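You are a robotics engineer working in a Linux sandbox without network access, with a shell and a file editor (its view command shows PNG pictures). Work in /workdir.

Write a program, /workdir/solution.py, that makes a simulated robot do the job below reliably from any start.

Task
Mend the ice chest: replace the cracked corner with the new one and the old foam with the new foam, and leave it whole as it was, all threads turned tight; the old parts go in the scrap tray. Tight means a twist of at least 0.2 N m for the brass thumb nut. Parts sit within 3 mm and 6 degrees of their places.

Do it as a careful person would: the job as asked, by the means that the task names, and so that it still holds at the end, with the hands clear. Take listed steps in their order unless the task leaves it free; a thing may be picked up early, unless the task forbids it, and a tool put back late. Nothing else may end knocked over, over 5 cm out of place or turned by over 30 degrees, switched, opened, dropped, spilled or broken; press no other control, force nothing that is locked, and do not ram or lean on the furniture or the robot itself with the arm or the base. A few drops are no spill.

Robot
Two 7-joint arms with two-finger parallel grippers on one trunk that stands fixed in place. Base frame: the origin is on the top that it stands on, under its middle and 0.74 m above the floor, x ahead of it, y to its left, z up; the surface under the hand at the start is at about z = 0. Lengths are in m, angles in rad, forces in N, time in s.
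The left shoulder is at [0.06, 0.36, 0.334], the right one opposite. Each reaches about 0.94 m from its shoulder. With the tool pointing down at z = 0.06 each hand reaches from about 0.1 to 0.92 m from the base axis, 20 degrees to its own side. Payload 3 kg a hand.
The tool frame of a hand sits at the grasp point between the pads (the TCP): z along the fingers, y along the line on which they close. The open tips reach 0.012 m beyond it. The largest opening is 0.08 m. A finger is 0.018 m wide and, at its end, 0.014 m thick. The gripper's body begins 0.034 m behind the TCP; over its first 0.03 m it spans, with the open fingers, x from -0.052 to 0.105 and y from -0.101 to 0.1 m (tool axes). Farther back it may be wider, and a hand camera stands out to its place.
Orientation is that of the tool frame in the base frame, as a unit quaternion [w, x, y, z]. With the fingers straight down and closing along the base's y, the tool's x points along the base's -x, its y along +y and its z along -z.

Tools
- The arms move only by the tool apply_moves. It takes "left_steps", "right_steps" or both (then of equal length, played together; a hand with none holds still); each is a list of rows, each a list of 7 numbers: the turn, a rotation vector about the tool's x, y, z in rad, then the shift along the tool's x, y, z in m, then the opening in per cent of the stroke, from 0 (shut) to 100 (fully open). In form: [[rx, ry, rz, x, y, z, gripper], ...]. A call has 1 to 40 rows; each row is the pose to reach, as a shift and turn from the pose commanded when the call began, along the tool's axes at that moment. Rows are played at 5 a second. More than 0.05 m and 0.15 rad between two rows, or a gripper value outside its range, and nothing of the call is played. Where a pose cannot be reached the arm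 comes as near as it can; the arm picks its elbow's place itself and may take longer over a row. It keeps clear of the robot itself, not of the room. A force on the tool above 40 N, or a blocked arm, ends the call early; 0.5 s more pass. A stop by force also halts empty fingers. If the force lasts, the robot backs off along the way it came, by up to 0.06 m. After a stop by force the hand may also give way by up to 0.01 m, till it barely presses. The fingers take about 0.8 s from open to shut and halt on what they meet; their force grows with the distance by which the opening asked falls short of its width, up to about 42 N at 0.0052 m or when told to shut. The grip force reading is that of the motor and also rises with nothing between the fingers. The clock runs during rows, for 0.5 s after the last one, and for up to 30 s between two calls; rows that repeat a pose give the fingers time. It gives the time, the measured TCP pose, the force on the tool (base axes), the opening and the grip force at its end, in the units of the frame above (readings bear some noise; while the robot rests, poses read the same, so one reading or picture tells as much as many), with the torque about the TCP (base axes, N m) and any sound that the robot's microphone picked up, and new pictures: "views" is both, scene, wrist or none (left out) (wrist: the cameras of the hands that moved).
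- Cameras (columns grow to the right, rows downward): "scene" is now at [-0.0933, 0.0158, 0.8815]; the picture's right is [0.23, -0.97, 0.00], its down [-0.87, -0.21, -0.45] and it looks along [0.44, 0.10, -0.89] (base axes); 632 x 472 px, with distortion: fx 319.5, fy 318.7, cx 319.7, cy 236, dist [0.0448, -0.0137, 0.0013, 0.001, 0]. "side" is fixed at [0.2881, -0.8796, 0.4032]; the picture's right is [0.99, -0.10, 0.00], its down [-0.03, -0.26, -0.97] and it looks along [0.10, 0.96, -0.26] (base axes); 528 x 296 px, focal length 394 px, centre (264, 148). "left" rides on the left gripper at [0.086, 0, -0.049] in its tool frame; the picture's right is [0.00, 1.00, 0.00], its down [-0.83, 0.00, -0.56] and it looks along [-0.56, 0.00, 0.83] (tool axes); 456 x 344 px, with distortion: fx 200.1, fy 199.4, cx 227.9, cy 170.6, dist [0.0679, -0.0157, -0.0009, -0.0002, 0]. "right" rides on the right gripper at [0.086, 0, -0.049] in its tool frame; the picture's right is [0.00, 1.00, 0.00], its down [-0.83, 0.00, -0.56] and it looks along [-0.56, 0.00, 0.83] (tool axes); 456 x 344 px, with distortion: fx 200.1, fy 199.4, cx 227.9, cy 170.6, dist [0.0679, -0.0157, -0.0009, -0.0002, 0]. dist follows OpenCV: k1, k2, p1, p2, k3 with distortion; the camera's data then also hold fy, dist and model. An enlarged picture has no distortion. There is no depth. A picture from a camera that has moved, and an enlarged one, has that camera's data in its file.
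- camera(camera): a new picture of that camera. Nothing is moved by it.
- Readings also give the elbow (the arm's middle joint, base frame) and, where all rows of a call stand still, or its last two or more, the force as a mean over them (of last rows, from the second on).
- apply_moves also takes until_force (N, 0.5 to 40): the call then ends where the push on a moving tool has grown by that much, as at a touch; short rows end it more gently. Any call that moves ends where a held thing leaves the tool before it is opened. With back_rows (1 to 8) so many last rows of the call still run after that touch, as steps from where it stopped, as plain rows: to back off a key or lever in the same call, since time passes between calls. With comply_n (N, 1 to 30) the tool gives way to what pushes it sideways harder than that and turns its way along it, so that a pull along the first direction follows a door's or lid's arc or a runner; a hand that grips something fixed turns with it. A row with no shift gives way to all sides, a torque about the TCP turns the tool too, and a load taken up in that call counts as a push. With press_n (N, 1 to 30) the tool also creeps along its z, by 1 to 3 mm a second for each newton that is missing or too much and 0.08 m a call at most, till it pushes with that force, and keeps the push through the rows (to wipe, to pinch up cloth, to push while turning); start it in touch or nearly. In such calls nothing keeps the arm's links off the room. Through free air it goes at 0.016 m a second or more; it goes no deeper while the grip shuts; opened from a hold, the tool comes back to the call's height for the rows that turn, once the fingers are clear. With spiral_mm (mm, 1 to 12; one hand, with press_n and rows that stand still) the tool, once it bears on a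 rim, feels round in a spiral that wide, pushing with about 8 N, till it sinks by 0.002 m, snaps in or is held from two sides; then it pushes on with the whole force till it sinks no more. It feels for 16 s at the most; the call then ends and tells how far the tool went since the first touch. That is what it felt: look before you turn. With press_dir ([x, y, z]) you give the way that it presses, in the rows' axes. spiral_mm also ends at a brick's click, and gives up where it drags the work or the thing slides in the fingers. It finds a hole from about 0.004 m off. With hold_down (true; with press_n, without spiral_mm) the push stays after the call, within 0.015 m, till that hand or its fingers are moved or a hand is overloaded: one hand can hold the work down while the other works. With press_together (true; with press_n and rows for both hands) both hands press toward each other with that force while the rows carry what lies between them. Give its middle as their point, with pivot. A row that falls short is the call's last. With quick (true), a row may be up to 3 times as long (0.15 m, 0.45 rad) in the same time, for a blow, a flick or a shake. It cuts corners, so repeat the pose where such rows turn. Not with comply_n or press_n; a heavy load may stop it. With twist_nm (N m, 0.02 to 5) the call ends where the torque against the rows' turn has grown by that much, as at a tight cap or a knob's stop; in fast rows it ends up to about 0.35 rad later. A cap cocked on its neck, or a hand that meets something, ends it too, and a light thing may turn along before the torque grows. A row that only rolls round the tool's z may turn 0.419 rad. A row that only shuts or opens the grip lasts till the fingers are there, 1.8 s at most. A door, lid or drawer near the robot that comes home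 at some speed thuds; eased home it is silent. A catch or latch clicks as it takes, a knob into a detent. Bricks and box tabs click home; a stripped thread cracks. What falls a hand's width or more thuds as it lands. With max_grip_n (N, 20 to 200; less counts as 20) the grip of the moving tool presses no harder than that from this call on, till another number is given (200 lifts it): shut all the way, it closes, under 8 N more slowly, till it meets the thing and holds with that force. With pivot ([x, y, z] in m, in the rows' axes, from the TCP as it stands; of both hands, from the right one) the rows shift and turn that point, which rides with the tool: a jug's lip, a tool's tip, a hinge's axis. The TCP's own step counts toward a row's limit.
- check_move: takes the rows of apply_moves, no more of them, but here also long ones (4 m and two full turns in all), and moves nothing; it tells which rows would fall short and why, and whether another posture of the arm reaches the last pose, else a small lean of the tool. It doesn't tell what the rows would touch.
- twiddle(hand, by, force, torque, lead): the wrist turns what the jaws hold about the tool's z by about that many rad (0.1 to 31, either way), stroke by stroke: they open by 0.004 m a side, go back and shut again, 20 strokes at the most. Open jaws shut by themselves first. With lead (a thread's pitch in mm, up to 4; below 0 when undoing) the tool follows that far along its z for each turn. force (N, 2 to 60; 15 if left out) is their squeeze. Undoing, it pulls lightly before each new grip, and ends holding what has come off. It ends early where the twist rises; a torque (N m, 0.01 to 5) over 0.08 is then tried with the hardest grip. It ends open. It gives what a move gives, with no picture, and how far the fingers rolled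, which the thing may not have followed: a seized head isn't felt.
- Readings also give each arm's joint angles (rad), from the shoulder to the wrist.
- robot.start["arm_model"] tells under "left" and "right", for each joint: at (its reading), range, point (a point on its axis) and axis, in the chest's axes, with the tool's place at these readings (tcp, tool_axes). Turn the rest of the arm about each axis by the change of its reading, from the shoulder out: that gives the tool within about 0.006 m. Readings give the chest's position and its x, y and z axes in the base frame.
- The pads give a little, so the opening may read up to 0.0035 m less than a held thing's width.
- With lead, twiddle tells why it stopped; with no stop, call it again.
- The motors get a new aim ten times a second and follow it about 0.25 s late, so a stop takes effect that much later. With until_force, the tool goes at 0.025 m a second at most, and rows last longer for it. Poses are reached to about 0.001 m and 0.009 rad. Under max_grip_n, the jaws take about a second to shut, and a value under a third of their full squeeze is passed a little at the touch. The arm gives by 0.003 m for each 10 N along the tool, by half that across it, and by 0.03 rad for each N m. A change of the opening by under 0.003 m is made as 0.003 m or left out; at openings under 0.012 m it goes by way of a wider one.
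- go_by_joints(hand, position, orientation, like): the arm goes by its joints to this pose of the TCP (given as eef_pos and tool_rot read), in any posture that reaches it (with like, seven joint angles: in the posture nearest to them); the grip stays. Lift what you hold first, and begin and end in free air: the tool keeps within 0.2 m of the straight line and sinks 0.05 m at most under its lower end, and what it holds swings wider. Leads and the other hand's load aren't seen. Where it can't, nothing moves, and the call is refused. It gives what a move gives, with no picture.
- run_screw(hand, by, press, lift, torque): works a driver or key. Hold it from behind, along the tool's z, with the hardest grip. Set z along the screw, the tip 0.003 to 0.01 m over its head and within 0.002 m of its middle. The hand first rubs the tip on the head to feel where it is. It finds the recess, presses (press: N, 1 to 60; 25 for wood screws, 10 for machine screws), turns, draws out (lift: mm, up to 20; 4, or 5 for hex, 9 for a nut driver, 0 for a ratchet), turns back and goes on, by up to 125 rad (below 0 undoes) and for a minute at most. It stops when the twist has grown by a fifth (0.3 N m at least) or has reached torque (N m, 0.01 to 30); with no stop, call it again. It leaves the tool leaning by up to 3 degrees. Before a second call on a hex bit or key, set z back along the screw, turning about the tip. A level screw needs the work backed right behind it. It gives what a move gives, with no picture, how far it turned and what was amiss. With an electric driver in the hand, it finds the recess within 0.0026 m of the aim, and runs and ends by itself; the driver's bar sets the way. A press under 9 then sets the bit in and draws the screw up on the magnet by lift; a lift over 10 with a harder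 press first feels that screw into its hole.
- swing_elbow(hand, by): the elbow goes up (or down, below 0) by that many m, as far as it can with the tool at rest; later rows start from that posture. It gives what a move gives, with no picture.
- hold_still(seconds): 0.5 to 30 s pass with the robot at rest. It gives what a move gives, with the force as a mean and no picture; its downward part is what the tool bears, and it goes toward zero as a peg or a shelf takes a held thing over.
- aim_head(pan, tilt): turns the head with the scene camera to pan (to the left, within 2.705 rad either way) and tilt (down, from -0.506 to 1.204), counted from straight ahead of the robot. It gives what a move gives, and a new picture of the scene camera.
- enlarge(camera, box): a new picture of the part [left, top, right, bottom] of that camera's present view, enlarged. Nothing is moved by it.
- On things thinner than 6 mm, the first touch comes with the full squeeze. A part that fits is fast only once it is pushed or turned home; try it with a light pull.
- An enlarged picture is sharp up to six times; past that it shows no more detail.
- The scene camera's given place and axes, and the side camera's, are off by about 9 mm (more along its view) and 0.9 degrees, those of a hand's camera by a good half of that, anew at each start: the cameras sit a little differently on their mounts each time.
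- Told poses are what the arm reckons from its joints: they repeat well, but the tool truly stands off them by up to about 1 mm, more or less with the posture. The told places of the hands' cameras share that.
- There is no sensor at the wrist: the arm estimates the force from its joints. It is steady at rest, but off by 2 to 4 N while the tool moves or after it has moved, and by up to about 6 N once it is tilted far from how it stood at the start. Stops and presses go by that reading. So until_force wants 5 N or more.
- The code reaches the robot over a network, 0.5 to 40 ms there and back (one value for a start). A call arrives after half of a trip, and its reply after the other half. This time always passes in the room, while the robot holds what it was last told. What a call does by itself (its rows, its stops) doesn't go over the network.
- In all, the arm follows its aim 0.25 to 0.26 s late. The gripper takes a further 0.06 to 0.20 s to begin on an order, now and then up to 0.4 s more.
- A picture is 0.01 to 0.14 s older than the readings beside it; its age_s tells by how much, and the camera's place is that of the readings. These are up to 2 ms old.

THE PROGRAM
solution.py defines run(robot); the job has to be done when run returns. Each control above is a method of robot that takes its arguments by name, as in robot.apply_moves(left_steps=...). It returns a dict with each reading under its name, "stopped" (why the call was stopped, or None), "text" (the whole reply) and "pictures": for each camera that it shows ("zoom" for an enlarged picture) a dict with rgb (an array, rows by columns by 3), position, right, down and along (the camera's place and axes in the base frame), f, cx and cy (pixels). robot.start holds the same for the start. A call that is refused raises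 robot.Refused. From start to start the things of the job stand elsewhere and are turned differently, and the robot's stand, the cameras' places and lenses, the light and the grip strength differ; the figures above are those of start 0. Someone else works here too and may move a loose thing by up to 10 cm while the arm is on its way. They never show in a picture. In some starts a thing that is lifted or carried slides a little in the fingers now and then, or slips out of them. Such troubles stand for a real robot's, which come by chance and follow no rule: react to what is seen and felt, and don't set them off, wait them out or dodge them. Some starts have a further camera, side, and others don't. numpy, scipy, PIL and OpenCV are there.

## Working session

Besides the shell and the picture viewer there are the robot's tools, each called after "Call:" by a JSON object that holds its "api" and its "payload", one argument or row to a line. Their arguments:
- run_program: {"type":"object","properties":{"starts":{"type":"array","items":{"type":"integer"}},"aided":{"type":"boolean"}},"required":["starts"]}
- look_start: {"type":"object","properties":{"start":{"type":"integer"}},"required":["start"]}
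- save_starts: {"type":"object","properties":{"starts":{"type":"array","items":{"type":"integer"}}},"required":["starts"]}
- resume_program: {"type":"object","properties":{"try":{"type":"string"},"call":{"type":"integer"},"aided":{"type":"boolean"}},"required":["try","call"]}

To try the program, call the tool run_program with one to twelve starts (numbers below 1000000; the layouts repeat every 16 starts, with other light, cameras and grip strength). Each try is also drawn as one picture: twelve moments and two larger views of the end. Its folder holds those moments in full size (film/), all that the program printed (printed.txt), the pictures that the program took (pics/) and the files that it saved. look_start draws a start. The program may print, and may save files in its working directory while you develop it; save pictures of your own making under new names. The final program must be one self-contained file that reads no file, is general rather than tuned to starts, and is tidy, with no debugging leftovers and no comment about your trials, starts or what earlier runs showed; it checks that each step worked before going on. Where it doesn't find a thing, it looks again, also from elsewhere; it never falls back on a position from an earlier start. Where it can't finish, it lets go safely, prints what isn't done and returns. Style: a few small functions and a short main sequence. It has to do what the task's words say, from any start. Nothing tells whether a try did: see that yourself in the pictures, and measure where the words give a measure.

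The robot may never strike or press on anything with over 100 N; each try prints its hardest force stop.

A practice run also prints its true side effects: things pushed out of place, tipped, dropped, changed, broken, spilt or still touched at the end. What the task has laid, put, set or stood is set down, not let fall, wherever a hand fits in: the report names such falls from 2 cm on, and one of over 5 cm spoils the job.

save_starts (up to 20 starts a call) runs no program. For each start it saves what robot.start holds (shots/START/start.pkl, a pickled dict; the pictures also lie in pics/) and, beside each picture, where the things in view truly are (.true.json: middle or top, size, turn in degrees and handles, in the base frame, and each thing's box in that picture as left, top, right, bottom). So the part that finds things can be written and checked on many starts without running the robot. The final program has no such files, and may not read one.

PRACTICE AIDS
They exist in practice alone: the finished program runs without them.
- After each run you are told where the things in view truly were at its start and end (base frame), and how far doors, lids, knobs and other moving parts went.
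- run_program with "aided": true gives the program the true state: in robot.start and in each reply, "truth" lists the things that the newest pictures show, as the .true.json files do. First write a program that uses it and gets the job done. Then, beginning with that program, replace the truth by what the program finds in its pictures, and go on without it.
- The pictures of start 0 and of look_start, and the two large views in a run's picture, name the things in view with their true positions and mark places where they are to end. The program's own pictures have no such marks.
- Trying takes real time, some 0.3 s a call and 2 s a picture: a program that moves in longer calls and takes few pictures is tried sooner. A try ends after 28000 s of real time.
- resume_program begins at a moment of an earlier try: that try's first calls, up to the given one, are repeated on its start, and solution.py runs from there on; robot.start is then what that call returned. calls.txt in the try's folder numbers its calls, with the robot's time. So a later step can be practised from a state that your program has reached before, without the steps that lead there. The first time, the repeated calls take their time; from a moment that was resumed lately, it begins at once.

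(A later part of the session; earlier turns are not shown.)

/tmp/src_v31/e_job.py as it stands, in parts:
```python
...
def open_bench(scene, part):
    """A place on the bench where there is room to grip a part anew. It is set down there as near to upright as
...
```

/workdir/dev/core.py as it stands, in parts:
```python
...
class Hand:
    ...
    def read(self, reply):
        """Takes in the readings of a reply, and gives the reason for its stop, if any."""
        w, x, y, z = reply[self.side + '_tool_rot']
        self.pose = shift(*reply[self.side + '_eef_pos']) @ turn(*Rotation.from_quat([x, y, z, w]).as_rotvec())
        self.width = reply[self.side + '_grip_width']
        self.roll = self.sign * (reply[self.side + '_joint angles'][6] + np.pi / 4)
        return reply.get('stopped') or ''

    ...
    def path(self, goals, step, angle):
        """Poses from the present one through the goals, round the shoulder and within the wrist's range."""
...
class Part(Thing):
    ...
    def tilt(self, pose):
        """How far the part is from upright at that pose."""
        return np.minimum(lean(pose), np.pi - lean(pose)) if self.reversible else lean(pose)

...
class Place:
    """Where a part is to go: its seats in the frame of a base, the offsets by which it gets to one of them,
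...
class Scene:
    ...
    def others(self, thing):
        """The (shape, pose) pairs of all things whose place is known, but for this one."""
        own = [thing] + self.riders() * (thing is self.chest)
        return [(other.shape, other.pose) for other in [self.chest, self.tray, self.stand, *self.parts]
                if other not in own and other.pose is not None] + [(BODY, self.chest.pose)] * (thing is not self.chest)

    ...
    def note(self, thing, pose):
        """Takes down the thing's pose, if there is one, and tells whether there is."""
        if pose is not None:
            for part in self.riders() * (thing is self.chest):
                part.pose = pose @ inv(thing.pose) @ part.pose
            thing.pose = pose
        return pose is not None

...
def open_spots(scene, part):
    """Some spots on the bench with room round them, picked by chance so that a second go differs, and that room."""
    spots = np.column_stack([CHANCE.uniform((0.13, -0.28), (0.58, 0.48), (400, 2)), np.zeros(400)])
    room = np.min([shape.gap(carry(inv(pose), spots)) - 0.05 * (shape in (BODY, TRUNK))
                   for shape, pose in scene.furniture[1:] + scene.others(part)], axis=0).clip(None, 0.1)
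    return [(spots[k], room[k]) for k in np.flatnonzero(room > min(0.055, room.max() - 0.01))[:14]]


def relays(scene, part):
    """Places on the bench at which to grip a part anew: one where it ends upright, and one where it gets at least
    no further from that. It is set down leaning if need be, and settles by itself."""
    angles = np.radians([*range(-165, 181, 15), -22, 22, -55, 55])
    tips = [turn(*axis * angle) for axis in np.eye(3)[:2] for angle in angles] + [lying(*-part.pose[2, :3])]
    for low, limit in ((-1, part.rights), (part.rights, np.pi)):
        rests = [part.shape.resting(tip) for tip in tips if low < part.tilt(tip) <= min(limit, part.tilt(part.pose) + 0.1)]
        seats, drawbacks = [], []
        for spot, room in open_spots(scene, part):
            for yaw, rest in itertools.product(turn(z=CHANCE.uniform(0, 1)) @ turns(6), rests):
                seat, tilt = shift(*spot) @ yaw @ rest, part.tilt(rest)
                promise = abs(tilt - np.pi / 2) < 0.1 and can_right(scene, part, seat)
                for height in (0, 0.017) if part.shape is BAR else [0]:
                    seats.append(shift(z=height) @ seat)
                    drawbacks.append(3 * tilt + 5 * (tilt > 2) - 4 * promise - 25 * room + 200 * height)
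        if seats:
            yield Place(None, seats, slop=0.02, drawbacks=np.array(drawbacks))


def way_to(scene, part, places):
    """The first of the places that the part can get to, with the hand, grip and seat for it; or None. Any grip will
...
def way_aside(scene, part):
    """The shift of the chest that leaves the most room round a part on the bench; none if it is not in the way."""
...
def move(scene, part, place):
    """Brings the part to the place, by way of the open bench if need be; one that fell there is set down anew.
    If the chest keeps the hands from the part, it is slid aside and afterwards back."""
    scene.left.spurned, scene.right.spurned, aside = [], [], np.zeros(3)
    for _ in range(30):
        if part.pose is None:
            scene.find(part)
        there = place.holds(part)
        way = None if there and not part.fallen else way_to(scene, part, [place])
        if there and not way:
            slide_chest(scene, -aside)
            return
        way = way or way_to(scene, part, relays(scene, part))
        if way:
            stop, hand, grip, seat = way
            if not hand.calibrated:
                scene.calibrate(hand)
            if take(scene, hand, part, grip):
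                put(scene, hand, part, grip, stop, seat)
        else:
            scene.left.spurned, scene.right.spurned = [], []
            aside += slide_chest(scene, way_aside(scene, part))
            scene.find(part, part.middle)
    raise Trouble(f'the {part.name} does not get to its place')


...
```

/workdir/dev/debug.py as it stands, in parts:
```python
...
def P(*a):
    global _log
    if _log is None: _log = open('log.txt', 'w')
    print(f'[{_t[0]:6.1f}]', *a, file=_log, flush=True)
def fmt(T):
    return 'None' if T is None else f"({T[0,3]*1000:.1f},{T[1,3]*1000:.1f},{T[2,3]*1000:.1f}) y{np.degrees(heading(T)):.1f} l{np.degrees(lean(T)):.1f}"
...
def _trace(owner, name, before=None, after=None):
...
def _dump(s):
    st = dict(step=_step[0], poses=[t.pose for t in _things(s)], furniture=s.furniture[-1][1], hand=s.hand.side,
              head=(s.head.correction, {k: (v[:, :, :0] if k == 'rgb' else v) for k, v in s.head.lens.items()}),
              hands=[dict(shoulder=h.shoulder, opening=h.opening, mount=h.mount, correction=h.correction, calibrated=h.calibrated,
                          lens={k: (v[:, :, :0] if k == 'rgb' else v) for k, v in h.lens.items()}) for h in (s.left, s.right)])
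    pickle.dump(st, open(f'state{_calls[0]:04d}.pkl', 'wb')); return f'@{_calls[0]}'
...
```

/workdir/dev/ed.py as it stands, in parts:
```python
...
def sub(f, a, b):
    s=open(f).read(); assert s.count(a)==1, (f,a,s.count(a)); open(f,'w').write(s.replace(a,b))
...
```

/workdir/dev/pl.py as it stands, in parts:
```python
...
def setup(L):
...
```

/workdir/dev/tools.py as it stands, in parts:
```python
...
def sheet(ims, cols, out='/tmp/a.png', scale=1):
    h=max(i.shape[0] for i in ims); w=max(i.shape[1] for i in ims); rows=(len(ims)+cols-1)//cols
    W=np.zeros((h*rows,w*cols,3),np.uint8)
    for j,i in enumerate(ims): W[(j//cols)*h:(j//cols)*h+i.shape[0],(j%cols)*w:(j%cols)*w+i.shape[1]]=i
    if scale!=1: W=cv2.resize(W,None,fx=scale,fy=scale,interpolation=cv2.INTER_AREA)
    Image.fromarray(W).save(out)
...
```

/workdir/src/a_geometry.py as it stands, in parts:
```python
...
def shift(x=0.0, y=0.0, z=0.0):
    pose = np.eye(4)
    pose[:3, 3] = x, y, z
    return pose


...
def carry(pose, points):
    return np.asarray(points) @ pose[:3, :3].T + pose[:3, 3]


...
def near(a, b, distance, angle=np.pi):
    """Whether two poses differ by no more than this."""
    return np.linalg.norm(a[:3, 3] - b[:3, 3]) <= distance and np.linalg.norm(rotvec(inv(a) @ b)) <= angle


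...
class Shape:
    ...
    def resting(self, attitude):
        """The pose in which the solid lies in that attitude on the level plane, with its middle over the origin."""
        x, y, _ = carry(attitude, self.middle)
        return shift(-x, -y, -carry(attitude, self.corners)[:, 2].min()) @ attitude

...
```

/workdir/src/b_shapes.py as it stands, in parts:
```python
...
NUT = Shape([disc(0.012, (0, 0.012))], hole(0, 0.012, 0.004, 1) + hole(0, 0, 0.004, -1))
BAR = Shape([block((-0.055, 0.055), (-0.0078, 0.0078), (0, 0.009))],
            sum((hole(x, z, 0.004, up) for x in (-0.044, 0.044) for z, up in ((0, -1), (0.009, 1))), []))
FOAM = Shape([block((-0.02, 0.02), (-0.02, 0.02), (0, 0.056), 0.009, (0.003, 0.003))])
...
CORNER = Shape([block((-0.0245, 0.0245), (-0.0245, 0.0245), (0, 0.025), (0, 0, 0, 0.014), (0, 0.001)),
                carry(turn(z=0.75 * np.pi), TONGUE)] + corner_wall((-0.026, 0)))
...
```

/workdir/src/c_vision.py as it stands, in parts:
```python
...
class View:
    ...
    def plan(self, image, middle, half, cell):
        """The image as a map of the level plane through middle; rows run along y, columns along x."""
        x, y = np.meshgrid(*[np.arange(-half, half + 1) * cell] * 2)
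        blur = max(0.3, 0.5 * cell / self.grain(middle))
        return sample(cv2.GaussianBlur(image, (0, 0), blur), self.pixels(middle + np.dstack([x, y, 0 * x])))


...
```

```bash
cd /workdir; for f in dev/mk.sh dev/ed.py dev/debug.py dev/x_drops.py dev/eps.py dev/lg.sh dev/resume.sh dev/pl.py dev/drops.py dev/vbench.py dev/heads.py; do echo "=== $f"; cat $f; done
```

```text
=== dev/mk.sh
#!/bin/bash
# mk.sh [extra dev files]: build solution.py with the debug wrapper;  mk.sh final: the clean file
cd /workdir
cat src/a_* src/b_* src/c_* src/d_* src/e_* > dev/core.py
if [ "$1" = final ]; then cp dev/core.py solution.py; else cat dev/core.py dev/debug.py "$@" > solution.py; fi
python -c "import ast;ast.parse(open('solution.py').read())"
=== dev/ed.py
A,B,C,D,E=[f'/workdir/src/{n}.py' for n in ('a_geometry','b_shapes','c_vision','d_hand','e_job')]
def sub(f, a, b):
    s=open(f).read(); assert s.count(a)==1, (f,a,s.count(a)); open(f,'w').write(s.replace(a,b))
def between(f,a,b,new):
    s=open(f).read(); i=s.index(a); j=s.index(b,i) if b else len(s); open(f,'w').write(s[:i]+new+s[j:])
=== dev/debug.py


# ================================================================ DEV ONLY
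import pickle, time, traceback, os, base64
from PIL import Image
np.set_printoptions(precision=4, suppress=True, linewidth=200)
_log = None; _n = [0]; _t = [0.0]; _calls = [0]; _truth = {}; _step = [0]
def P(*a):
    global _log
    if _log is None: _log = open('log.txt', 'w')
    print(f'[{_t[0]:6.1f}]', *a, file=_log, flush=True)
def fmt(T):
    return 'None' if T is None else f"({T[0,3]*1000:.1f},{T[1,3]*1000:.1f},{T[2,3]*1000:.1f}) y{np.degrees(heading(T)):.1f} l{np.degrees(lean(T)):.1f}"
def _overlay(view, shape, pose, text):
    im = view.rgb.copy()
    for u, v in view.pixels(carry(pose, shape.outline(pose, view)[0])): cv2.circle(im, (int(round(u)), int(round(v))), 0, (255, 0, 0), -1)
    cv2.putText(im, text, (4, 14), 0, 0.45, (0, 255, 255), 1); return im
_names = {id(v): k for k, v in list(globals().items()) if isinstance(v, Shape)}
_credit = credit
def credit(shape, pose, view, colour):
    c = _credit(shape, pose, view, colour); share, length = support(shape, pose, view)
    if getattr(view, 'best', -1) < c - 0.005:
        if not hasattr(view, 'best'): _n[0] += 1; view.n = _n[0]
        view.best = c; name = _names.get(id(shape), 'WHOLE'); tint = 0
        if length:
            px = sample(view.shade, view.pixels(carry(pose, 0.85 * shape.outline(pose, view)[0] + 0.15 * shape.middle))[None])
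            tint = likeness(px, colour).mean()
        P(f'   v{view.n} {name} cr {c:.2f} sh {share:.2f} len {length:.3f} tint {tint:.2f} {fmt(pose)}')
        Image.fromarray(_overlay(view, shape, pose, f'v{view.n} {name} {c:.2f} t={_t[0]:.0f}')).save(f'v{view.n:03d}.jpg', quality=88)
        pickle.dump(dict(rgb=view.rgb, f=view.f, centre=view.centre, pose=view.pose, told=view.told, fit=pose, shape=name, colour=colour,
                         blockers=[(_names.get(id(s)), p) for s, p in view.blockers]), open(f'v{view.n:03d}.pkl', 'wb'))
    return c
def _trace(owner, name, before=None, after=None):
    f = getattr(owner, name) if owner else globals()[name]
    def g(*a, **k):
        if before: P(name, before(*a, **k))
        t0 = time.process_time(); r = f(*a, **k); dt = time.process_time() - t0
        if after: P(name, '->', after(r, *a, **k), f'cpu{dt:.0f}' * (dt > 4))
        return r
    if owner: setattr(owner, name, g)
    else: globals()[name] = g
def _things(s): return [s.chest, s.tray, s.stand, *s.parts]
def _dump(s):
    st = dict(step=_step[0], poses=[t.pose for t in _things(s)], furniture=s.furniture[-1][1], hand=s.hand.side,
              head=(s.head.correction, {k: (v[:, :, :0] if k == 'rgb' else v) for k, v in s.head.lens.items()}),
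              hands=[dict(shoulder=h.shoulder, opening=h.opening, mount=h.mount, correction=h.correction, calibrated=h.calibrated,
                          lens={k: (v[:, :, :0] if k == 'rgb' else v) for k, v in h.lens.items()}) for h in (s.left, s.right)])
    pickle.dump(st, open(f'state{_calls[0]:04d}.pkl', 'wb')); return f'@{_calls[0]}'
def _inchest(s, p): return 'None' if p.pose is None else fmt(p.pose) + (' | chest: ' + fmt(inv(s.chest.pose) @ p.pose)) * int(p.pose[2, 3] > 0.1)
_trace(None, 'move', lambda s, p, *a: f'==== {p.name} from {_inchest(s, p)}')
_trace(None, 'fasten', None, lambda r, s, p, *a: f'==== {_inchest(s, p)}')
_trace(None, 'way_to', lambda s, p, pl: _dump(s))
_trace(None, 'plan', None, lambda r, s, hs, p, gs, pl: 'none' if r is None else f'{r[0].side}{" loose" * (gs is not p.grips)}{" RELAY" * (pl.base is None)} src {fmt(p.pose @ r[1] @ DOWN)} roll {r[0].polar(p.pose @ r[1])[3]:.1f} dst {fmt(pl.frame @ r[2] @ r[1] @ DOWN)} seat {fmt(r[2])}')
_trace(None, 'take', None, lambda r, s, h, p, g: f'{r} width {h.width} at {fmt(h.pose @ DOWN)}')
_trace(None, 'low_way', None, lambda r, s, h, p, g: f'{len(r)} poses, top {max(x[2, 3] for x in r):.3f}')
_trace(None, 'lower', None, lambda r, h, pl, seat, g: f'{r} off {(inv(pl.frame) @ h.pose @ inv(g) - seat)[:3, 3] * 1000}')
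_trace(None, 'put', None, lambda r, s, h, p, *a: f'{r} {_inchest(s, p)}')
_trace(None, 'grip_seen', None, lambda r, h, p, g: f'width {h.width} ' + ('UNSEEN' if r is g else f'slid {np.round((carry(inv(r), p.shape.middle) - carry(inv(g), p.shape.middle)) * 1000, 1)} turn {np.round(np.degrees(rotvec(inv(r) @ g)), 1)}'))
_trace(Scene, 'find', lambda s, t, last=None: f'!!!! {t.name} {last}')
_trace(Scene, 'spot', None, lambda r, s, t, c, *a: f'{r} {t.name} {getattr(c, "side", "head")} {fmt(t.pose)}')
_trace(Scene, 'calibrate', None, lambda r, s, h: f'{h.side} {h.calibrated} {h.correction[:3,3] * 1000} {np.degrees(rotvec(h.correction))} chest {fmt(s.chest.pose)}')
class _Spy:
    def __init__(self, robot): self._r = robot
    def __getattr__(self, name):
        f = getattr(self._r, name)
        if not callable(f) or name == 'Refused': return f
        def g(**k):
            _calls[0] += 1
            try: r = f(**k)
            except self._r.Refused as e: P(f'   #{_calls[0]} REFUSED', name, str(e)[:200]); raise
            _t[0] = r.get('t', _t[0]) or _t[0]
            side = k.get('hand') or ('left' if 'left_steps' in k else 'right')
            for x in r.get('truth') or []:
                key = (x['name'], *x.get('centre', ()), x.get('yaw'), x.get('tilt'))
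                if key not in _truth: _truth[key] = 1; P('   truth', *key)
            odd = [l for l in r['text'].split('\n') if 'short' in l or 'sound' in l]
            if name == 'check_move':
                if 'fall short' in r['text']: P('   check', r['text'][:170])
            elif name == 'twiddle': P(f'   #{_calls[0]} twiddle {k["by"]}', r['stopped'], *[r.get(a) for a in ('fingers rolled', 'strokes')], *[r[f'{side}_{a}'] for a in ('eef_pos', 'torque', 'grip_width')], odd, {a: r[a] for a in r if not a.startswith(('left', 'right', 'chest', 'head')) and a not in ('text', 't', 'pictures', 'stopped', 'truth', 'fingers rolled', 'strokes')})
            elif r.get('stopped') or odd:
                P(f'   #{_calls[0]}', name, 'STOP ' + r['stopped'] if r.get('stopped') else '', r.get(side + '_eef_pos'), r.get(side + '_wrist_force'), odd)
            return r
        return g
_steps = steps
def steps(scene):
    def numbered(k, f):
        def g(*a):
            _step[0] = k; return f(*a)
        return g
    return [(w, numbered(k, f), *a) for k, (w, f, *a) in enumerate(_steps(scene))][_state()['step'] if 'STATE' in globals() else 0:]
def _state(): return pickle.loads(base64.b64decode(STATE))
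def _resume(robot):
    st = _state(); _calls[0] = FIRST_CALL
    def hand_init(self, robot, side):
        self.robot, self.side, self.sign, self.load = robot, side, 1 if side == 'left' else -1, []
        self.__dict__.update(st['hands'][side == 'right']); self.read(reading)
    def head_init(self, robot): self.robot = robot; self.correction, self.lens = st['head']
    def survey(s):
        for t, p in zip(_things(s), st['poses']): t.pose = p
        s.furniture.append((LEAFLET, st['furniture'])); s.hand = getattr(s, st['hand'])
    reading = robot.start if 'left_eef_pos' in robot.start else robot.hold_still(seconds=0.5)
    Hand.__init__, Head.__init__, Scene.survey = hand_init, head_init, survey
_run = run
def run(robot):
    robot = _Spy(robot)
    try:
        if 'STATE' in globals(): _resume(robot)
        (globals().get('dev_run') or _run)(robot)
    except Exception: P(traceback.format_exc()); print(traceback.format_exc()[-400:])
    P('END')
=== dev/x_drops.py

_armed = [None]; _rng = [None]; _drops = collections.Counter(); DROPS_PER_STEP = 2
_low_way = low_way
def low_way(scene, hand, part, goal):
    if _drops[_step[0]] < DROPS_PER_STEP and _rng[0].random() < 0.6: _armed[0] = part
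    return _low_way(scene, hand, part, goal)
_go = Hand.go
def go(self, *goals, **k):
    part, _armed[0] = _armed[0], None
    if part is None or near(self.pose, goals[-1], 0.05): return _go(self, *goals, **k)
    _drops[_step[0]] += 1; rng = _rng[0]
    poses = self.path(goals, 0.04, 0.11) + [goals[-1]] * 2
    n = min(len(poses) - 2, 17); at = int(rng.integers(1, min(5, n) + 1) if rng.random() < 0.6 else rng.integers(1, n + 1))
    rows = self.rows(poses[:at + 2]); key = self.side + '_steps'
    for row in rows[key][at:]: row[6] = min(0.08, (0.05 if part.soft else self.width + 0.008)) / 0.0008
    self.read(self.robot.apply_moves(**rows)); self.jaws(0); self.jaws(0)
    P(f'DROP {part.name} step {_step[0]} row {at}/{len(poses)} at {fmt(poses[at] @ DOWN)} width {self.width}')
    return False
Hand.go = go
def dev_run(robot):
    _rng[0] = np.random.default_rng(int(abs(robot.start['pictures']['scene']['rgb'][::7, ::7].sum())))
    scene = Scene(robot); scene.survey()
    for words, action, part, where in steps(scene):
        try:
            if words.startswith('tighten'):
                _step[0] += 1; move(scene, part, on_stud(scene, where))
            else: action(scene, part, where)
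            P('STEP OK', words)
        except (Trouble, robot.Refused) as trouble:
            P('STEP FAILED', words, trouble); print('failed:', words, '|', trouble); withdraw(scene)
            if part.pose is None: part.pose = shift(0.3, -0.9)
            if _step[0] in (0, 1, 2, 3, 4) and scene.seated(part): break
    withdraw(scene)
=== dev/eps.py
import sys,re,glob
# one line per event of interest
for run in sys.argv[1:]:
    print('==',run); L=open(f'/workdir/runs/{run}/log.txt').read().split('\n'); o=''; want=None
    for l in L:
        m=re.match(r'\[\s*([\d.]+)\]\s+(.*)',l)
        if not m: continue
        t,s=float(m[1]),m[2]
        if s.startswith('DROP'):
            name=s[5:s.index(' step')]; o+=f'\n  {t:.0f} DROP {name[-6:]} {s.split("row ")[1].split(" at")[0]}'; want=name
        elif s.startswith('put ->'):
            p=re.search(r'\(([^)]*)\) y(\S+) l(\S+)',s); o+=f' put({",".join(str(round(float(x))) for x in p[1].split(","))} l{float(p[3]):.0f})' if p else ' put?'
        elif s.startswith('take -> False'): o+=' x'
        elif s.startswith('lower -> False'): o+=' L!'
        elif 'left the tool' in s: o+=' SLIP'
        elif s.startswith('plan -> none'): o+=' -'
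        elif s.startswith('plan ->'): o+=' '+s[8].upper()+'~'*('loose' in s)+'r'*('RELAY' in s)
        elif s.startswith('STEP OK'): o+=f' OK'
        elif s.startswith('STEP FAILED'): o+=f' FAILED@{t:.0f}[{s[-28:]}]'
        elif s.startswith('move ===='): o+=f'\n{t:.0f} {s[10:s.index(" from")][-10:]}:'
        elif s.startswith('spot -> False'): o+=' ?'
    print(re.sub(r'\n\d+ [^\n]*: [RL] put\([^)]*\) OK(?=\n|$)','',o))
=== dev/lg.sh
#!/bin/bash
# lg.sh RUN_START [from-time] [to-time]: the log without the routine lines (V=1 keeps the views, T=1 the truth)
awk -v a=${2:-0} -v b=${3:-1e9} '{if(/^\[/) t=substr($0,2,6)+0; if(t>=a&&t<=b) print}' /workdir/runs/$1/log.txt | grep -v -E "^.{8} way_to @" | ( [ -n "$V" ] && cat || grep -v -E '^.{8} +v[0-9]+ ' ) | ( [ -n "$T" ] && cat || grep -v -E '^.{8} +truth ' ) | sed -E "s/stopped in row/row/; s/; the commanded pose[^[]*/ /; s/right_//g; s/ \(right hand\)//; s/the force on the tool changed by as much as was asked/FORCE/; s/'//g; s/ \[\]//; s/ \{\}//; s/  +/ /g" | cut -c1-${W:-170}
=== dev/resume.sh
#!/bin/bash
# resume.sh RUN CALL [extra]: build solution.py that starts from the state saved at that call
cd /workdir
printf "STATE = '%s'\nFIRST_CALL = %d\n" "$(base64 -w0 runs/$1/state$(printf %04d $2).pkl)" $2 > /tmp/state.py
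dev/mk.sh /tmp/state.py $3
=== dev/pl.py
import sys; sys.path.insert(0,'/workdir/dev')
from tools import *
from core import *
import core
class Fake:
    Refused=KeyError
    def __init__(s,st): s.start=st
    def aim_head(s,**k): return s.start
Hand.reaches=lambda *a: True
Scene.bring_out=lambda s,h: h
def setup(L):
    st=load(f'/workdir/shots/{L}/start.pkl'); sc=Scene(Fake(st))
    tr=json.load(open(glob.glob(f'/workdir/shots/{L}/pics/*scene.true.json')[0])); d={t['name']:t for t in tr['things']}
    T=lambda n: shift(*d[n]['centre'][:2])@turn(z=np.radians(d[n]['yaw']))
    sc.note(sc.chest,T('ice chest')@shift(y=0.0035)); sc.tray.pose=T('scrap tray'); sc.new_foam.pose=T('new foam')
    sc.new_corner.pose=T('new corner')@sc.new_corner.rests[7 if d['new corner']['centre'][2]>0.03 else 1]
    sy=sc.new_corner.pose[1,3]-0.045 if d['new corner']['centre'][2]>0.03 else {0:-0.12,1:-0.235,4:-0.135,7:-0.2,8:-0.235,10:-0.105,12:-0.135,13:-0.235,14:-0.235,15:-0.24}[L]
    sc.stand.pose=shift(sc.new_corner.pose[0,3] if d['new corner']['centre'][2]>0.03 else 0.33,sy)@turn(z=-np.pi/2)
    sc.furniture.append((LEAFLET,shift(*sc.tray.pose[:2,3]))); sc.right.roll=sc.left.roll=0
    return sc
def topple(part,goal):
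    up=goal[2,:3]; rests=part.rests[1:7] if part.shape is CORNER else part.rests
    ups=[r[2,:3] for r in rests]
    if part.shape is FOAM: ups=[np.array(u,float) for u in ((0,0,1),(0,0,-1),(1,0,0),(-1,0,0),(0,1,0),(0,-1,0))]
    if part.shape in (NUT,BAR): ups=[np.array(u,float) for u in ((0,0,1),(0,0,-1),(0,1,0),(0,-1,0))]+([np.array([*up[:2],0])/(np.linalg.norm(up[:2])+1e-9)] if part.shape is NUT else [])
    def tall(u): return np.max(-(part.shape.corners-(part.shape.heart-(0,0,0.004*(part.shape is CORNER))))@u)
    def climb(u): return max(tall((up*(1-a)+u*a)/(np.linalg.norm(up*(1-a)+u*a)+1e-9)) for a in np.linspace(0,1,12))-tall(up)
    u=min(ups,key=lambda u:round(climb(u)/0.0007)-0.4*(u@up)); w=goal[:3,:3]@u; ax=np.cross(w,[0,0,1]); a=np.arctan2(np.linalg.norm(ax),w[2])
    R=turn(*(ax/(np.linalg.norm(ax)+1e-9)*a))@goal; R[:3,3]=0; m=carry(goal,part.shape.middle)
    return shift(m[0],m[1])@part.shape.resting(R)
def mv(sc,part,place,low=False):
    o=f' |{part.name[-4:]}'
    for k in range(7):
        try: stop,h,g,seat=way_to(sc,part,place) or way_to(sc,part,open_bench(sc,part))
        except Trouble: return o+' FAIL'
        goal=stop.frame@seat; o+=' ~'*(not any(np.allclose(g,x) for x in part.grips))
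        o+=f' {h.side[0].upper()}{np.degrees(lean(part.pose@g@DOWN)):.0f}/{np.degrees(lean(goal@g@DOWN)):.0f}'+('' if stop is place else f'>({goal[0,3]:.2f},{goal[1,3]:.2f},{np.degrees(lean(goal)):.0f})')
        if low:
            h.pose,h.width,h.load=part.pose@g,part.opening(g)-0.013,[(part.shape,inv(g))]; part.pose=None; t=time.time()
            w=low_way(sc,h,part,stop.frame@shift(*stop.entry[0])@seat@g); o+=f' top{max(p[2,3] for p in w):.2f},{time.time()-t:.0f}s'; h.load=[]
        part.pose=goal if stop is place else topple(part,goal)
        if stop is place: return o
    return o+' LOOP'
if __name__=='__main__':
  for L in map(int,sys.argv[1:]):
    sc=setup(L); o=f'{L:2d}'; t0=time.time()
    for w,f,part,place in steps(sc): o+=mv(sc,part,place if f is move else on_stud(sc,place),L<2)
    print(o,f'{time.time()-t0:.0f}s',flush=True)
=== dev/drops.py
from pl import *
rng=np.random.default_rng(int(sys.argv[1])); res=[]
for n in range(int(sys.argv[2])):
    L=int(rng.integers(16)); sc=setup(L); st=steps(sc); k=eval(sys.argv[3])[n%len(eval(sys.argv[3]))]
    for w,f,part,place in st[:k]: part.pose=place.frame@place.seats[-1 if w.endswith(('second nut off','old foam')) and 0 else 0]
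    if k>1: sc.nuts[1].pose=sc.chest.pose@shift(0.005,0.03,DECK)
    if k>4: sc.old_foam.pose=sc.tray.pose@shift(0.05,0,0.004)
    w,f,part,place=st[k]; a=part.pose[:2,3]; b=(place.frame@place.seats[0])[:2,3]
    while True:
        xy=a+(b-a)*rng.random()+rng.normal(0,0.07,2); rests=part.rests[1:7] if part.shape is CORNER else part.rests
        r=int(rng.integers(len(rests)))*(part.shape is not BAR) if part.shape is not FOAM else 1; lv=sc.level(xy); pose=shift(*xy,lv)@turn(z=rng.random()*6.3)@rests[r]
        if xy[0]>0.06 and not any(part.shape.meets(s,inv(shift(z=.001)@pose)@p,0) for s,p in sc.others(part)+sc.furniture) and (lv<0.1 or CHEST.gap(carry(inv(sc.chest.pose),[[*xy,.14]]))[0]<-0.011): break
    part.pose=pose; t=time.time(); gap=BODY.gap(carry(inv(sc.chest.pose),[[*xy,.05]]))[0]
    print(f'L{L} step{k} rest{r} ({xy[0]:.2f},{xy[1]:.2f},{lv:.3f}) gap {gap:.3f}',mv(sc,part,place),f'{time.time()-t:.0f}s',flush=True)
=== dev/vbench.py
# label every saved (view, fit) by the truth at that time
import sys,re,os; sys.path.insert(0,'/tmp'); from ov import *
NAMES={'NUT':['brass thumb nut'],'BAR':['clamp bar'],'FOAM':['old foam','new foam'],'CORNER':['cracked corner','new corner']}
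def labelled(run):
    L=open(f'{run}/log.txt').read().split('\n'); truth=collections.defaultdict(list); views={}
    for i,l in enumerate(L):
        m=re.match(r'\[\s*([\d.]+)\]\s+truth (.*?) (-?[\d.]+) (-?[\d.]+) (-?[\d.]+) (-?[\d.]+) (\d+)$',l)
        if m: truth[m[2]].append((float(m[1]),np.array([float(m[k]) for k in (3,4,5)]),float(m[6]),float(m[7])))
        m=re.match(r'\[\s*([\d.]+)\]\s+v(\d+) (\w+) cr (\S+)',l)
        if m: views[int(m[2])]=(float(m[1]),m[3],float(m[4]))
    for n,(t,shape,cr) in views.items():
        if shape not in NAMES or cr<0.4: continue
        v,d=getview(f'{run}/v{n:03d}.pkl'); mid=carry(d['fit'],getattr(core,shape).middle); cands=[]
        for name in NAMES[shape]:
            past=[x for x in truth[name] if x[0]<=t+0.01]
            cands+=past[-1:] if shape!='NUT' else past
        if not cands: continue
        b=min(cands,key=lambda x:np.linalg.norm(x[1]-mid))
        yield dict(id=f'{os.path.basename(run)}/v{n:03d}',t=t,shape=shape,cr=cr,err=mid-b[1],truth=b,head=v.eye[2]>0.7)
if __name__=='__main__':
    R=[r for run in sorted(glob.glob('/workdir/runs/01[35]_*')) for r in labelled(run)]
    pickle.dump(R,open('/tmp/w/labels.pkl','wb')); print(len(R))
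    for s in NAMES:
        e=np.array([np.linalg.norm(r['err']) for r in R if r['shape']==s]); print(s,np.histogram(e,[0,.002,.004,.008,.015,.03,9])[0])
=== dev/heads.py
from pl import *
import re
class Crop:
    def __init__(s,p): s.p=p
    def look(s,points,blockers):
        v=View(s.p); px=v.pixels(points); size=np.array(v.rgb.shape[1::-1]); lo=np.clip(px.min(0),0,size-40).astype(int); hi=np.clip(px.max(0),lo+40,size).astype(int)
        k=min(2.0,640/max(hi-lo)); q=dict(s.p); q['rgb']=cv2.resize(v.rgb[lo[1]:hi[1],lo[0]:hi[0]],None,fx=k,fy=k,interpolation=cv2.INTER_CUBIC)
        q['f']=v.f*k; q['cx'],q['cy']=(v.centre-lo+0.5)*k-0.5
        return View(q,blockers=blockers)
if __name__=='__main__':
  st=load('/workdir/shots/0/start.pkl')
  for R in sorted(glob.glob('/workdir/runs/0[01][7891]_*'))[int(sys.argv[1])::2]:
    L=int(R.split('start')[1])%16; tr=setup(L)
    pics=[p for p in (loadpic(f[:-4]) for f in sorted(glob.glob(R+'/pics/0[0-3]*_zoom.png'))) if p['position'][2]>0.6]
    if not pics: continue
    cam=Crop(min(pics,key=lambda p:p['f'])); sc=Scene(Fake(st)); o=R[14:]; t0=time.time()
    for n in sys.argv[2].split(','):
        t=getattr(sc,n); ms=[]
        def gen():
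            for lead in sc.leads(t,cam,None):
                m=sc.follow(t,cam,*lead); ms.append(round(float(m[0]),2)); yield m
        ok=sc.note(t,likeliest(gen(),t.sure)[1])
        o+=f' | {n[-4:]} '+(f'{np.linalg.norm((t.middle-getattr(tr,n).middle)[:2])*1000:.0f}mm' if ok else 'NO')+f' {sorted(ms)[::-1][:2]}'
    print(o,f'{time.time()-t0:.0f}s',flush=True)
```

```bash
cd /workdir; ls runs | tail -40; ls /tmp/w; cat /tmp/ov.py; ls shots | head -50; df -h /workdir | tail -1
```

```text
009_start160
009_start161
009_start162
009_start167
010_start160
010_start161
010_start162
010_start167
011_start160
011_start161
011_start162
011_start167
011_start168
011_start173
012_start162
013_start176
013_start177
013_start178
013_start179
013_start180
013_start181
013_start182
013_start183
013_start184
013_start185
013_start186
013_start187
014_start186
015_start192
015_start193
015_start194
015_start196
015_start197
015_start199
015_start200
015_start202
015_start204
015_start205
015_start206
015_start207
an.py
an2.py
e1.py
feat.pkl
feat.py
find.py
gen.py
labels.pkl
import sys; sys.path.insert(0,'/workdir/dev')
from tools import *
from core import *
import core
def getview(f):
    d=load(f); v=View.__new__(View); v.rgb,v.f,v.centre,v.pose,v.told=d['rgb'],d['f'],d['centre'],d['pose'],d['told']
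    v.blockers=[(getattr(core,n),p) for n,p in d['blockers'] if n]
    v.shade=np.log(cv2.GaussianBlur(v.rgb.astype(np.float32),(0,0),0.8)+25); return v,d
if __name__=='__main__':
    ims=[]
    for f in sys.argv[2:]:
        v,d=getview(f'/workdir/runs/{f}.pkl'); sh=getattr(core,d['shape'],CHEST)
        ims.append(overlay(v,[(sh,d['fit'])],1.0 if len(sys.argv)>6 else 1.4,f))
    sheet(ims,int(sys.argv[1]))
0
1
10
100
101
102
103
104
105
106
107
108
109
11
110
111
112
113
114
115
116
117
118
119
12
13
14
15
2
3
4
5
6
7
8
9
/dev/vda        252G  6.1G   76G   8% /
```

```bash
cd /workdir; cat > /tmp/w/e2.py <<'EOF'
import sys; sys.path.insert(0,'/workdir/dev')
from ed import *
sub(E,"""    for low, limit in ((-1, part.rights), (part.rights, np.pi)):
        rests = [part.shape.resting(tip) for tip in tips if low < part.tilt(tip) <= min(limit, part.tilt(part.pose) + 0.1)]
""","""    worst = part.tilt(part.pose) + 0.1
    for least, most in ((-1, min(part.rights, worst)), (part.rights, worst)):
        rests = [part.shape.resting(tip) for tip in tips if least < part.tilt(tip) <= most]
""")
sub(E,"""    scene.left.spurned, scene.right.spurned, aside = [], [], np.zeros(3)
    for _ in range(30):
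""","""    scene.left.spurned, scene.right.spurned, aside, balked = [], [], np.zeros(3), 0
    for _ in range(30):
""")
sub(E,"""        else:
            scene.left.spurned, scene.right.spurned = [], []
            aside +=""","""        elif (balked := balked + 1) > 5:
            break
        else:
            scene.left.spurned, scene.right.spurned = [], []
            aside +=""")
D_='/workdir/dev/debug.py'
sub(D_,"import pickle, time, traceback, os, base64","import pickle, time, traceback, os, base64, collections")
sub(D_,"""head=(s.head.correction, {k: (v[:, :, :0] if k == 'rgb' else v) for k, v in s.head.lens.items()}),""","""head=(s.head.correction, {k: (v.shape if k == 'rgb' else v) for k, v in s.head.lens.items()}),""")
sub(D_,"""lens={k: (v[:, :, :0] if k == 'rgb' else v) for k, v in h.lens.items()})""","""lens={k: (v.shape if k == 'rgb' else v) for k, v in h.lens.items()})""")
sub(D_,"""        self.robot, self.side, self.sign, self.load = robot, side, 1 if side == 'left' else -1, []
        self.__dict__.update(st['hands'][side == 'right']); self.read(reading)
    def head_init(self, robot): self.robot = robot; self.correction, self.lens = st['head']""",
"""        self.robot, self.side, self.sign, self.load, self.spurned = robot, side, 1 if side == 'left' else -1, [], []
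        self.__dict__.update(st['hands'][side == 'right']); self.read(reading); self.lens['rgb'] = np.zeros(self.lens['rgb'], np.uint8)
    def head_init(self, robot): self.robot = robot; self.correction, self.lens = st['head']; self.lens['rgb'] = np.zeros(self.lens['rgb'], np.uint8)""")
sub(D_,"""_trace(Scene, 'calibrate',""","""_trace(Scene, 'examine', None, lambda r, s, p: f'{r} {p.name} {fmt(p.pose)}')
_trace(Scene, 'take_stock', lambda s, p: '', lambda r, s, p: 'done')
_trace(None, 'slide_chest', None, lambda r, s, o: f'asked {o * 1000} went {r * 1000}')
_reach_round = reach_round
def reach_round(s, h, p, g):
    planned, n = p.pose, len(h.spurned); r = _reach_round(s, h, p, g)
    if not r: P('reach_round failed:', 'blocked' if len(h.spurned) > n else 'moved' if not near(p.pose, planned, 0.015, 0.15) else 'no room', fmt(planned), '->', fmt(p.pose))
    return r
_trace(Scene, 'calibrate',""")
sub(D_,"""_trace(None, 'way_to', lambda s, p, pl: _dump(s))""","""_trace(None, 'way_to', lambda s, p, pl: _dump(s))""")
sub('/workdir/dev/vbench.py',"import sys,re,os;","import sys,re,os,collections;")
P_='/workdir/dev/pl.py'
sub(P_,"Scene.bring_out=lambda s,h: h","Scene.bring_out=lambda s,h: h\nHand.go_home=lambda s: False")
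sub(P_,"""        try: stop,h,g,seat=way_to(sc,part,place) or way_to(sc,part,open_bench(sc,part))
        except Trouble: return o+' FAIL'
""","""        way=way_to(sc,part,[place]) or way_to(sc,part,relays(sc,part))
        if not way:
            off=way_aside(sc,part); o+=f' SLIDE{np.round(off[:2]*1000)}'
            if not off.any() or not plan(sc,[sc.right],sc.chest,sc.chest.grips,Place(None,[shift(*off)@sc.chest.pose])): return o+' FAIL'
            sc.note(sc.chest,shift(*off)@sc.chest.pose); continue
        stop,h,g,seat=way
""")
sub('/workdir/dev/eps.py',"""        elif s.startswith('spot -> False'): o+=' ?'""","""        elif s.startswith('spot -> False'): o+=' ?'
        elif s.startswith('examine -> False'): o+=' e?'
        elif s.startswith('reach_round failed'): o+=' '+s[20]
        elif s.startswith('slide_chest') and 'asked [-0. -0. -0.]' not in s: o+=' SLIDE'+s[s.index('went')+4:]""")
EOF
python /tmp/w/e2.py && dev/mk.sh && cd dev && export OMP_NUM_THREADS=1 && (timeout 500 python pl.py 0 2 4 6 8 10 12 14 > /tmp/p0.txt 2>&1 & timeout 500 python pl.py 1 3 5 7 9 11 13 15 > /tmp/p1.txt 2>&1; wait; cat /tmp/p0.txt /tmp/p1.txt)
```

```text
 0 | nut R0/0 top0.21,0s | nut R0/0 top0.21,0s | bar R0/0 top0.21,0s |rner R0/0 top0.24,0s |foam R0/0 top0.23,0s |foam R0/0 top0.22,0s |rner R21/30 top0.24,0s | bar R0/0 top0.21,0s | nut R0/0 top0.21,0s | nut R0/0 top0.21,0s 3s
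 2 | nut R0/0 | nut R0/0 | bar R0/0 |rner R0/0 |foam R0/0 |foam R0/0 |rner R0/0 | bar R0/0 | nut R0/0 | nut R0/0 3s
 4 | nut R0/0 | nut R0/0 | bar R0/0 |rner R0/0 |foam R0/0 |foam R15/15 |rner R16/15 | bar R0/0 | nut R0/0 | nut R0/0 2s
 6 | nut R0/0 | nut R0/0 | bar R0/0 |rner R0/0 |foam R0/0 |foam R15/15 |rner R0/0 | bar R0/0 | nut R0/0 | nut R0/0 3s
 8 | nut R0/0 | nut R0/0 | bar R0/0 |rner R0/0 |foam R0/0 |foam R0/0 |rner L16/15>(0.15,-0.17,0) L21/8>(0.17,-0.17,22) R35/15 | bar R0/0 | nut R0/0 | nut R0/0 2s
10 | nut R0/0 | nut R0/0 | bar R0/0 |rner R0/0 |foam R0/0 |foam R0/0 |rner R23/0 | bar R0/0 | nut R0/0 | nut R0/0 1s
12 | nut R0/0 | nut R0/0 | bar R0/0 |rner R0/0 |foam R0/0 |foam R15/15 |rner R23/0 | bar R0/0 | nut R0/0 | nut R0/0 2s
14 | nut R0/0 | nut R0/0 | bar R0/0 |rner R0/0 |foam R0/0 |foam R0/0 |rner R16/15 | bar R0/0 | nut R0/0 | nut R0/0 2s
 1 | nut R0/0 top0.21,0s | nut R0/0 top0.21,0s | bar R0/0 top0.21,0s |rner R0/0 top0.24,0s |foam R0/0 top0.22,0s |foam R0/0 top0.24,0s |rner L21/30>(0.16,-0.19,0) top0.12,0s R21/30 top0.24,0s | bar R0/0 top0.21,0s | nut R0/0 top0.21,0s | nut R0/0 top0.21,0s 4s
 3 | nut R0/0 | nut R0/0 | bar R0/0 |rner R0/0 |foam R0/0 |foam R15/15 |rner R0/0 | bar R0/0 | nut R0/0 | nut R0/0 2s
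 5 | nut R0/0 | nut R0/0 | bar R0/0 |rner R0/0 |foam R0/0 |foam R0/0 |rner R0/0 | bar R0/0 | nut R0/0 | nut R0/0 2s
 7 | nut R0/0 | nut R0/0 | bar R0/0 |rner R0/0 |foam R0/0 |foam R0/0 |rner R32/45 | bar R0/0 | nut R0/0 | nut R0/0 2s
 9 | nut R0/0 | nut R0/0 | bar R0/0 |rner R0/0 |foam R0/0 |foam R0/0 |rner R0/0 | bar R0/0 | nut R0/0 | nut R0/0 2s
11 | nut R0/0 | nut R0/0 | bar R0/0 |rner R0/0 |foam R0/0 |foam R0/0 |rner R0/0 | bar R0/0 | nut R0/0 | nut R0/0 3s
13 | nut R0/0 | nut R0/0 | bar R0/0 |rner R0/0 |foam R0/0 |foam R15/15 |rner L23/0 | bar R0/0 | nut R0/0 | nut R0/0 2s
15 | nut R0/0 | nut R0/0 | bar R0/0 |rner R0/0 |foam R0/0 |foam L15/15>(0.45,0.26,0) R0/0 |rner R23/0 | bar R0/0 | nut R0/0 | nut R0/0 1s
```

```bash
cd /workdir/dev; cat > /tmp/w/top.py <<'EOF'
import sys; sys.path.insert(0,'/workdir/dev')
from pl import *
def top(sc,title,marks=()):
    S=420; im=np.full((int(0.8*S),int(1.2*S),3),255,np.uint8)
    px=lambda p: np.rint(np.column_stack([(0.6-p[:,1])*S,(0.7-p[:,0])*S])).astype(np.int32)
    for sh,po in sc.furniture[1:]+sc.others(None):
        col=(200,0,0) if sh in (NUT,BAR,FOAM,CORNER) else (0,0,0)
        for piece in sh.pieces: cv2.polylines(im,[cv2.convexHull(px(carry(po,piece)))],True,col,1)
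    for m,c in marks: cv2.circle(im,tuple(int(v) for v in px(np.array([m]))[0]),3,c,-1)
    cv2.putText(im,title,(4,14),0,0.5,(0,0,255),1); return im
if __name__=='__main__':
    ims=[]
    for L in range(16):
        sc=setup(L); ims.append(top(sc,str(L),[(s,(0,160,0)) for s,r in open_spots(sc,sc.new_corner)]))
    sheet(ims,4)
EOF
OMP_NUM_THREADS=1 python /tmp/w/top.py
```

```text
(no output)
```

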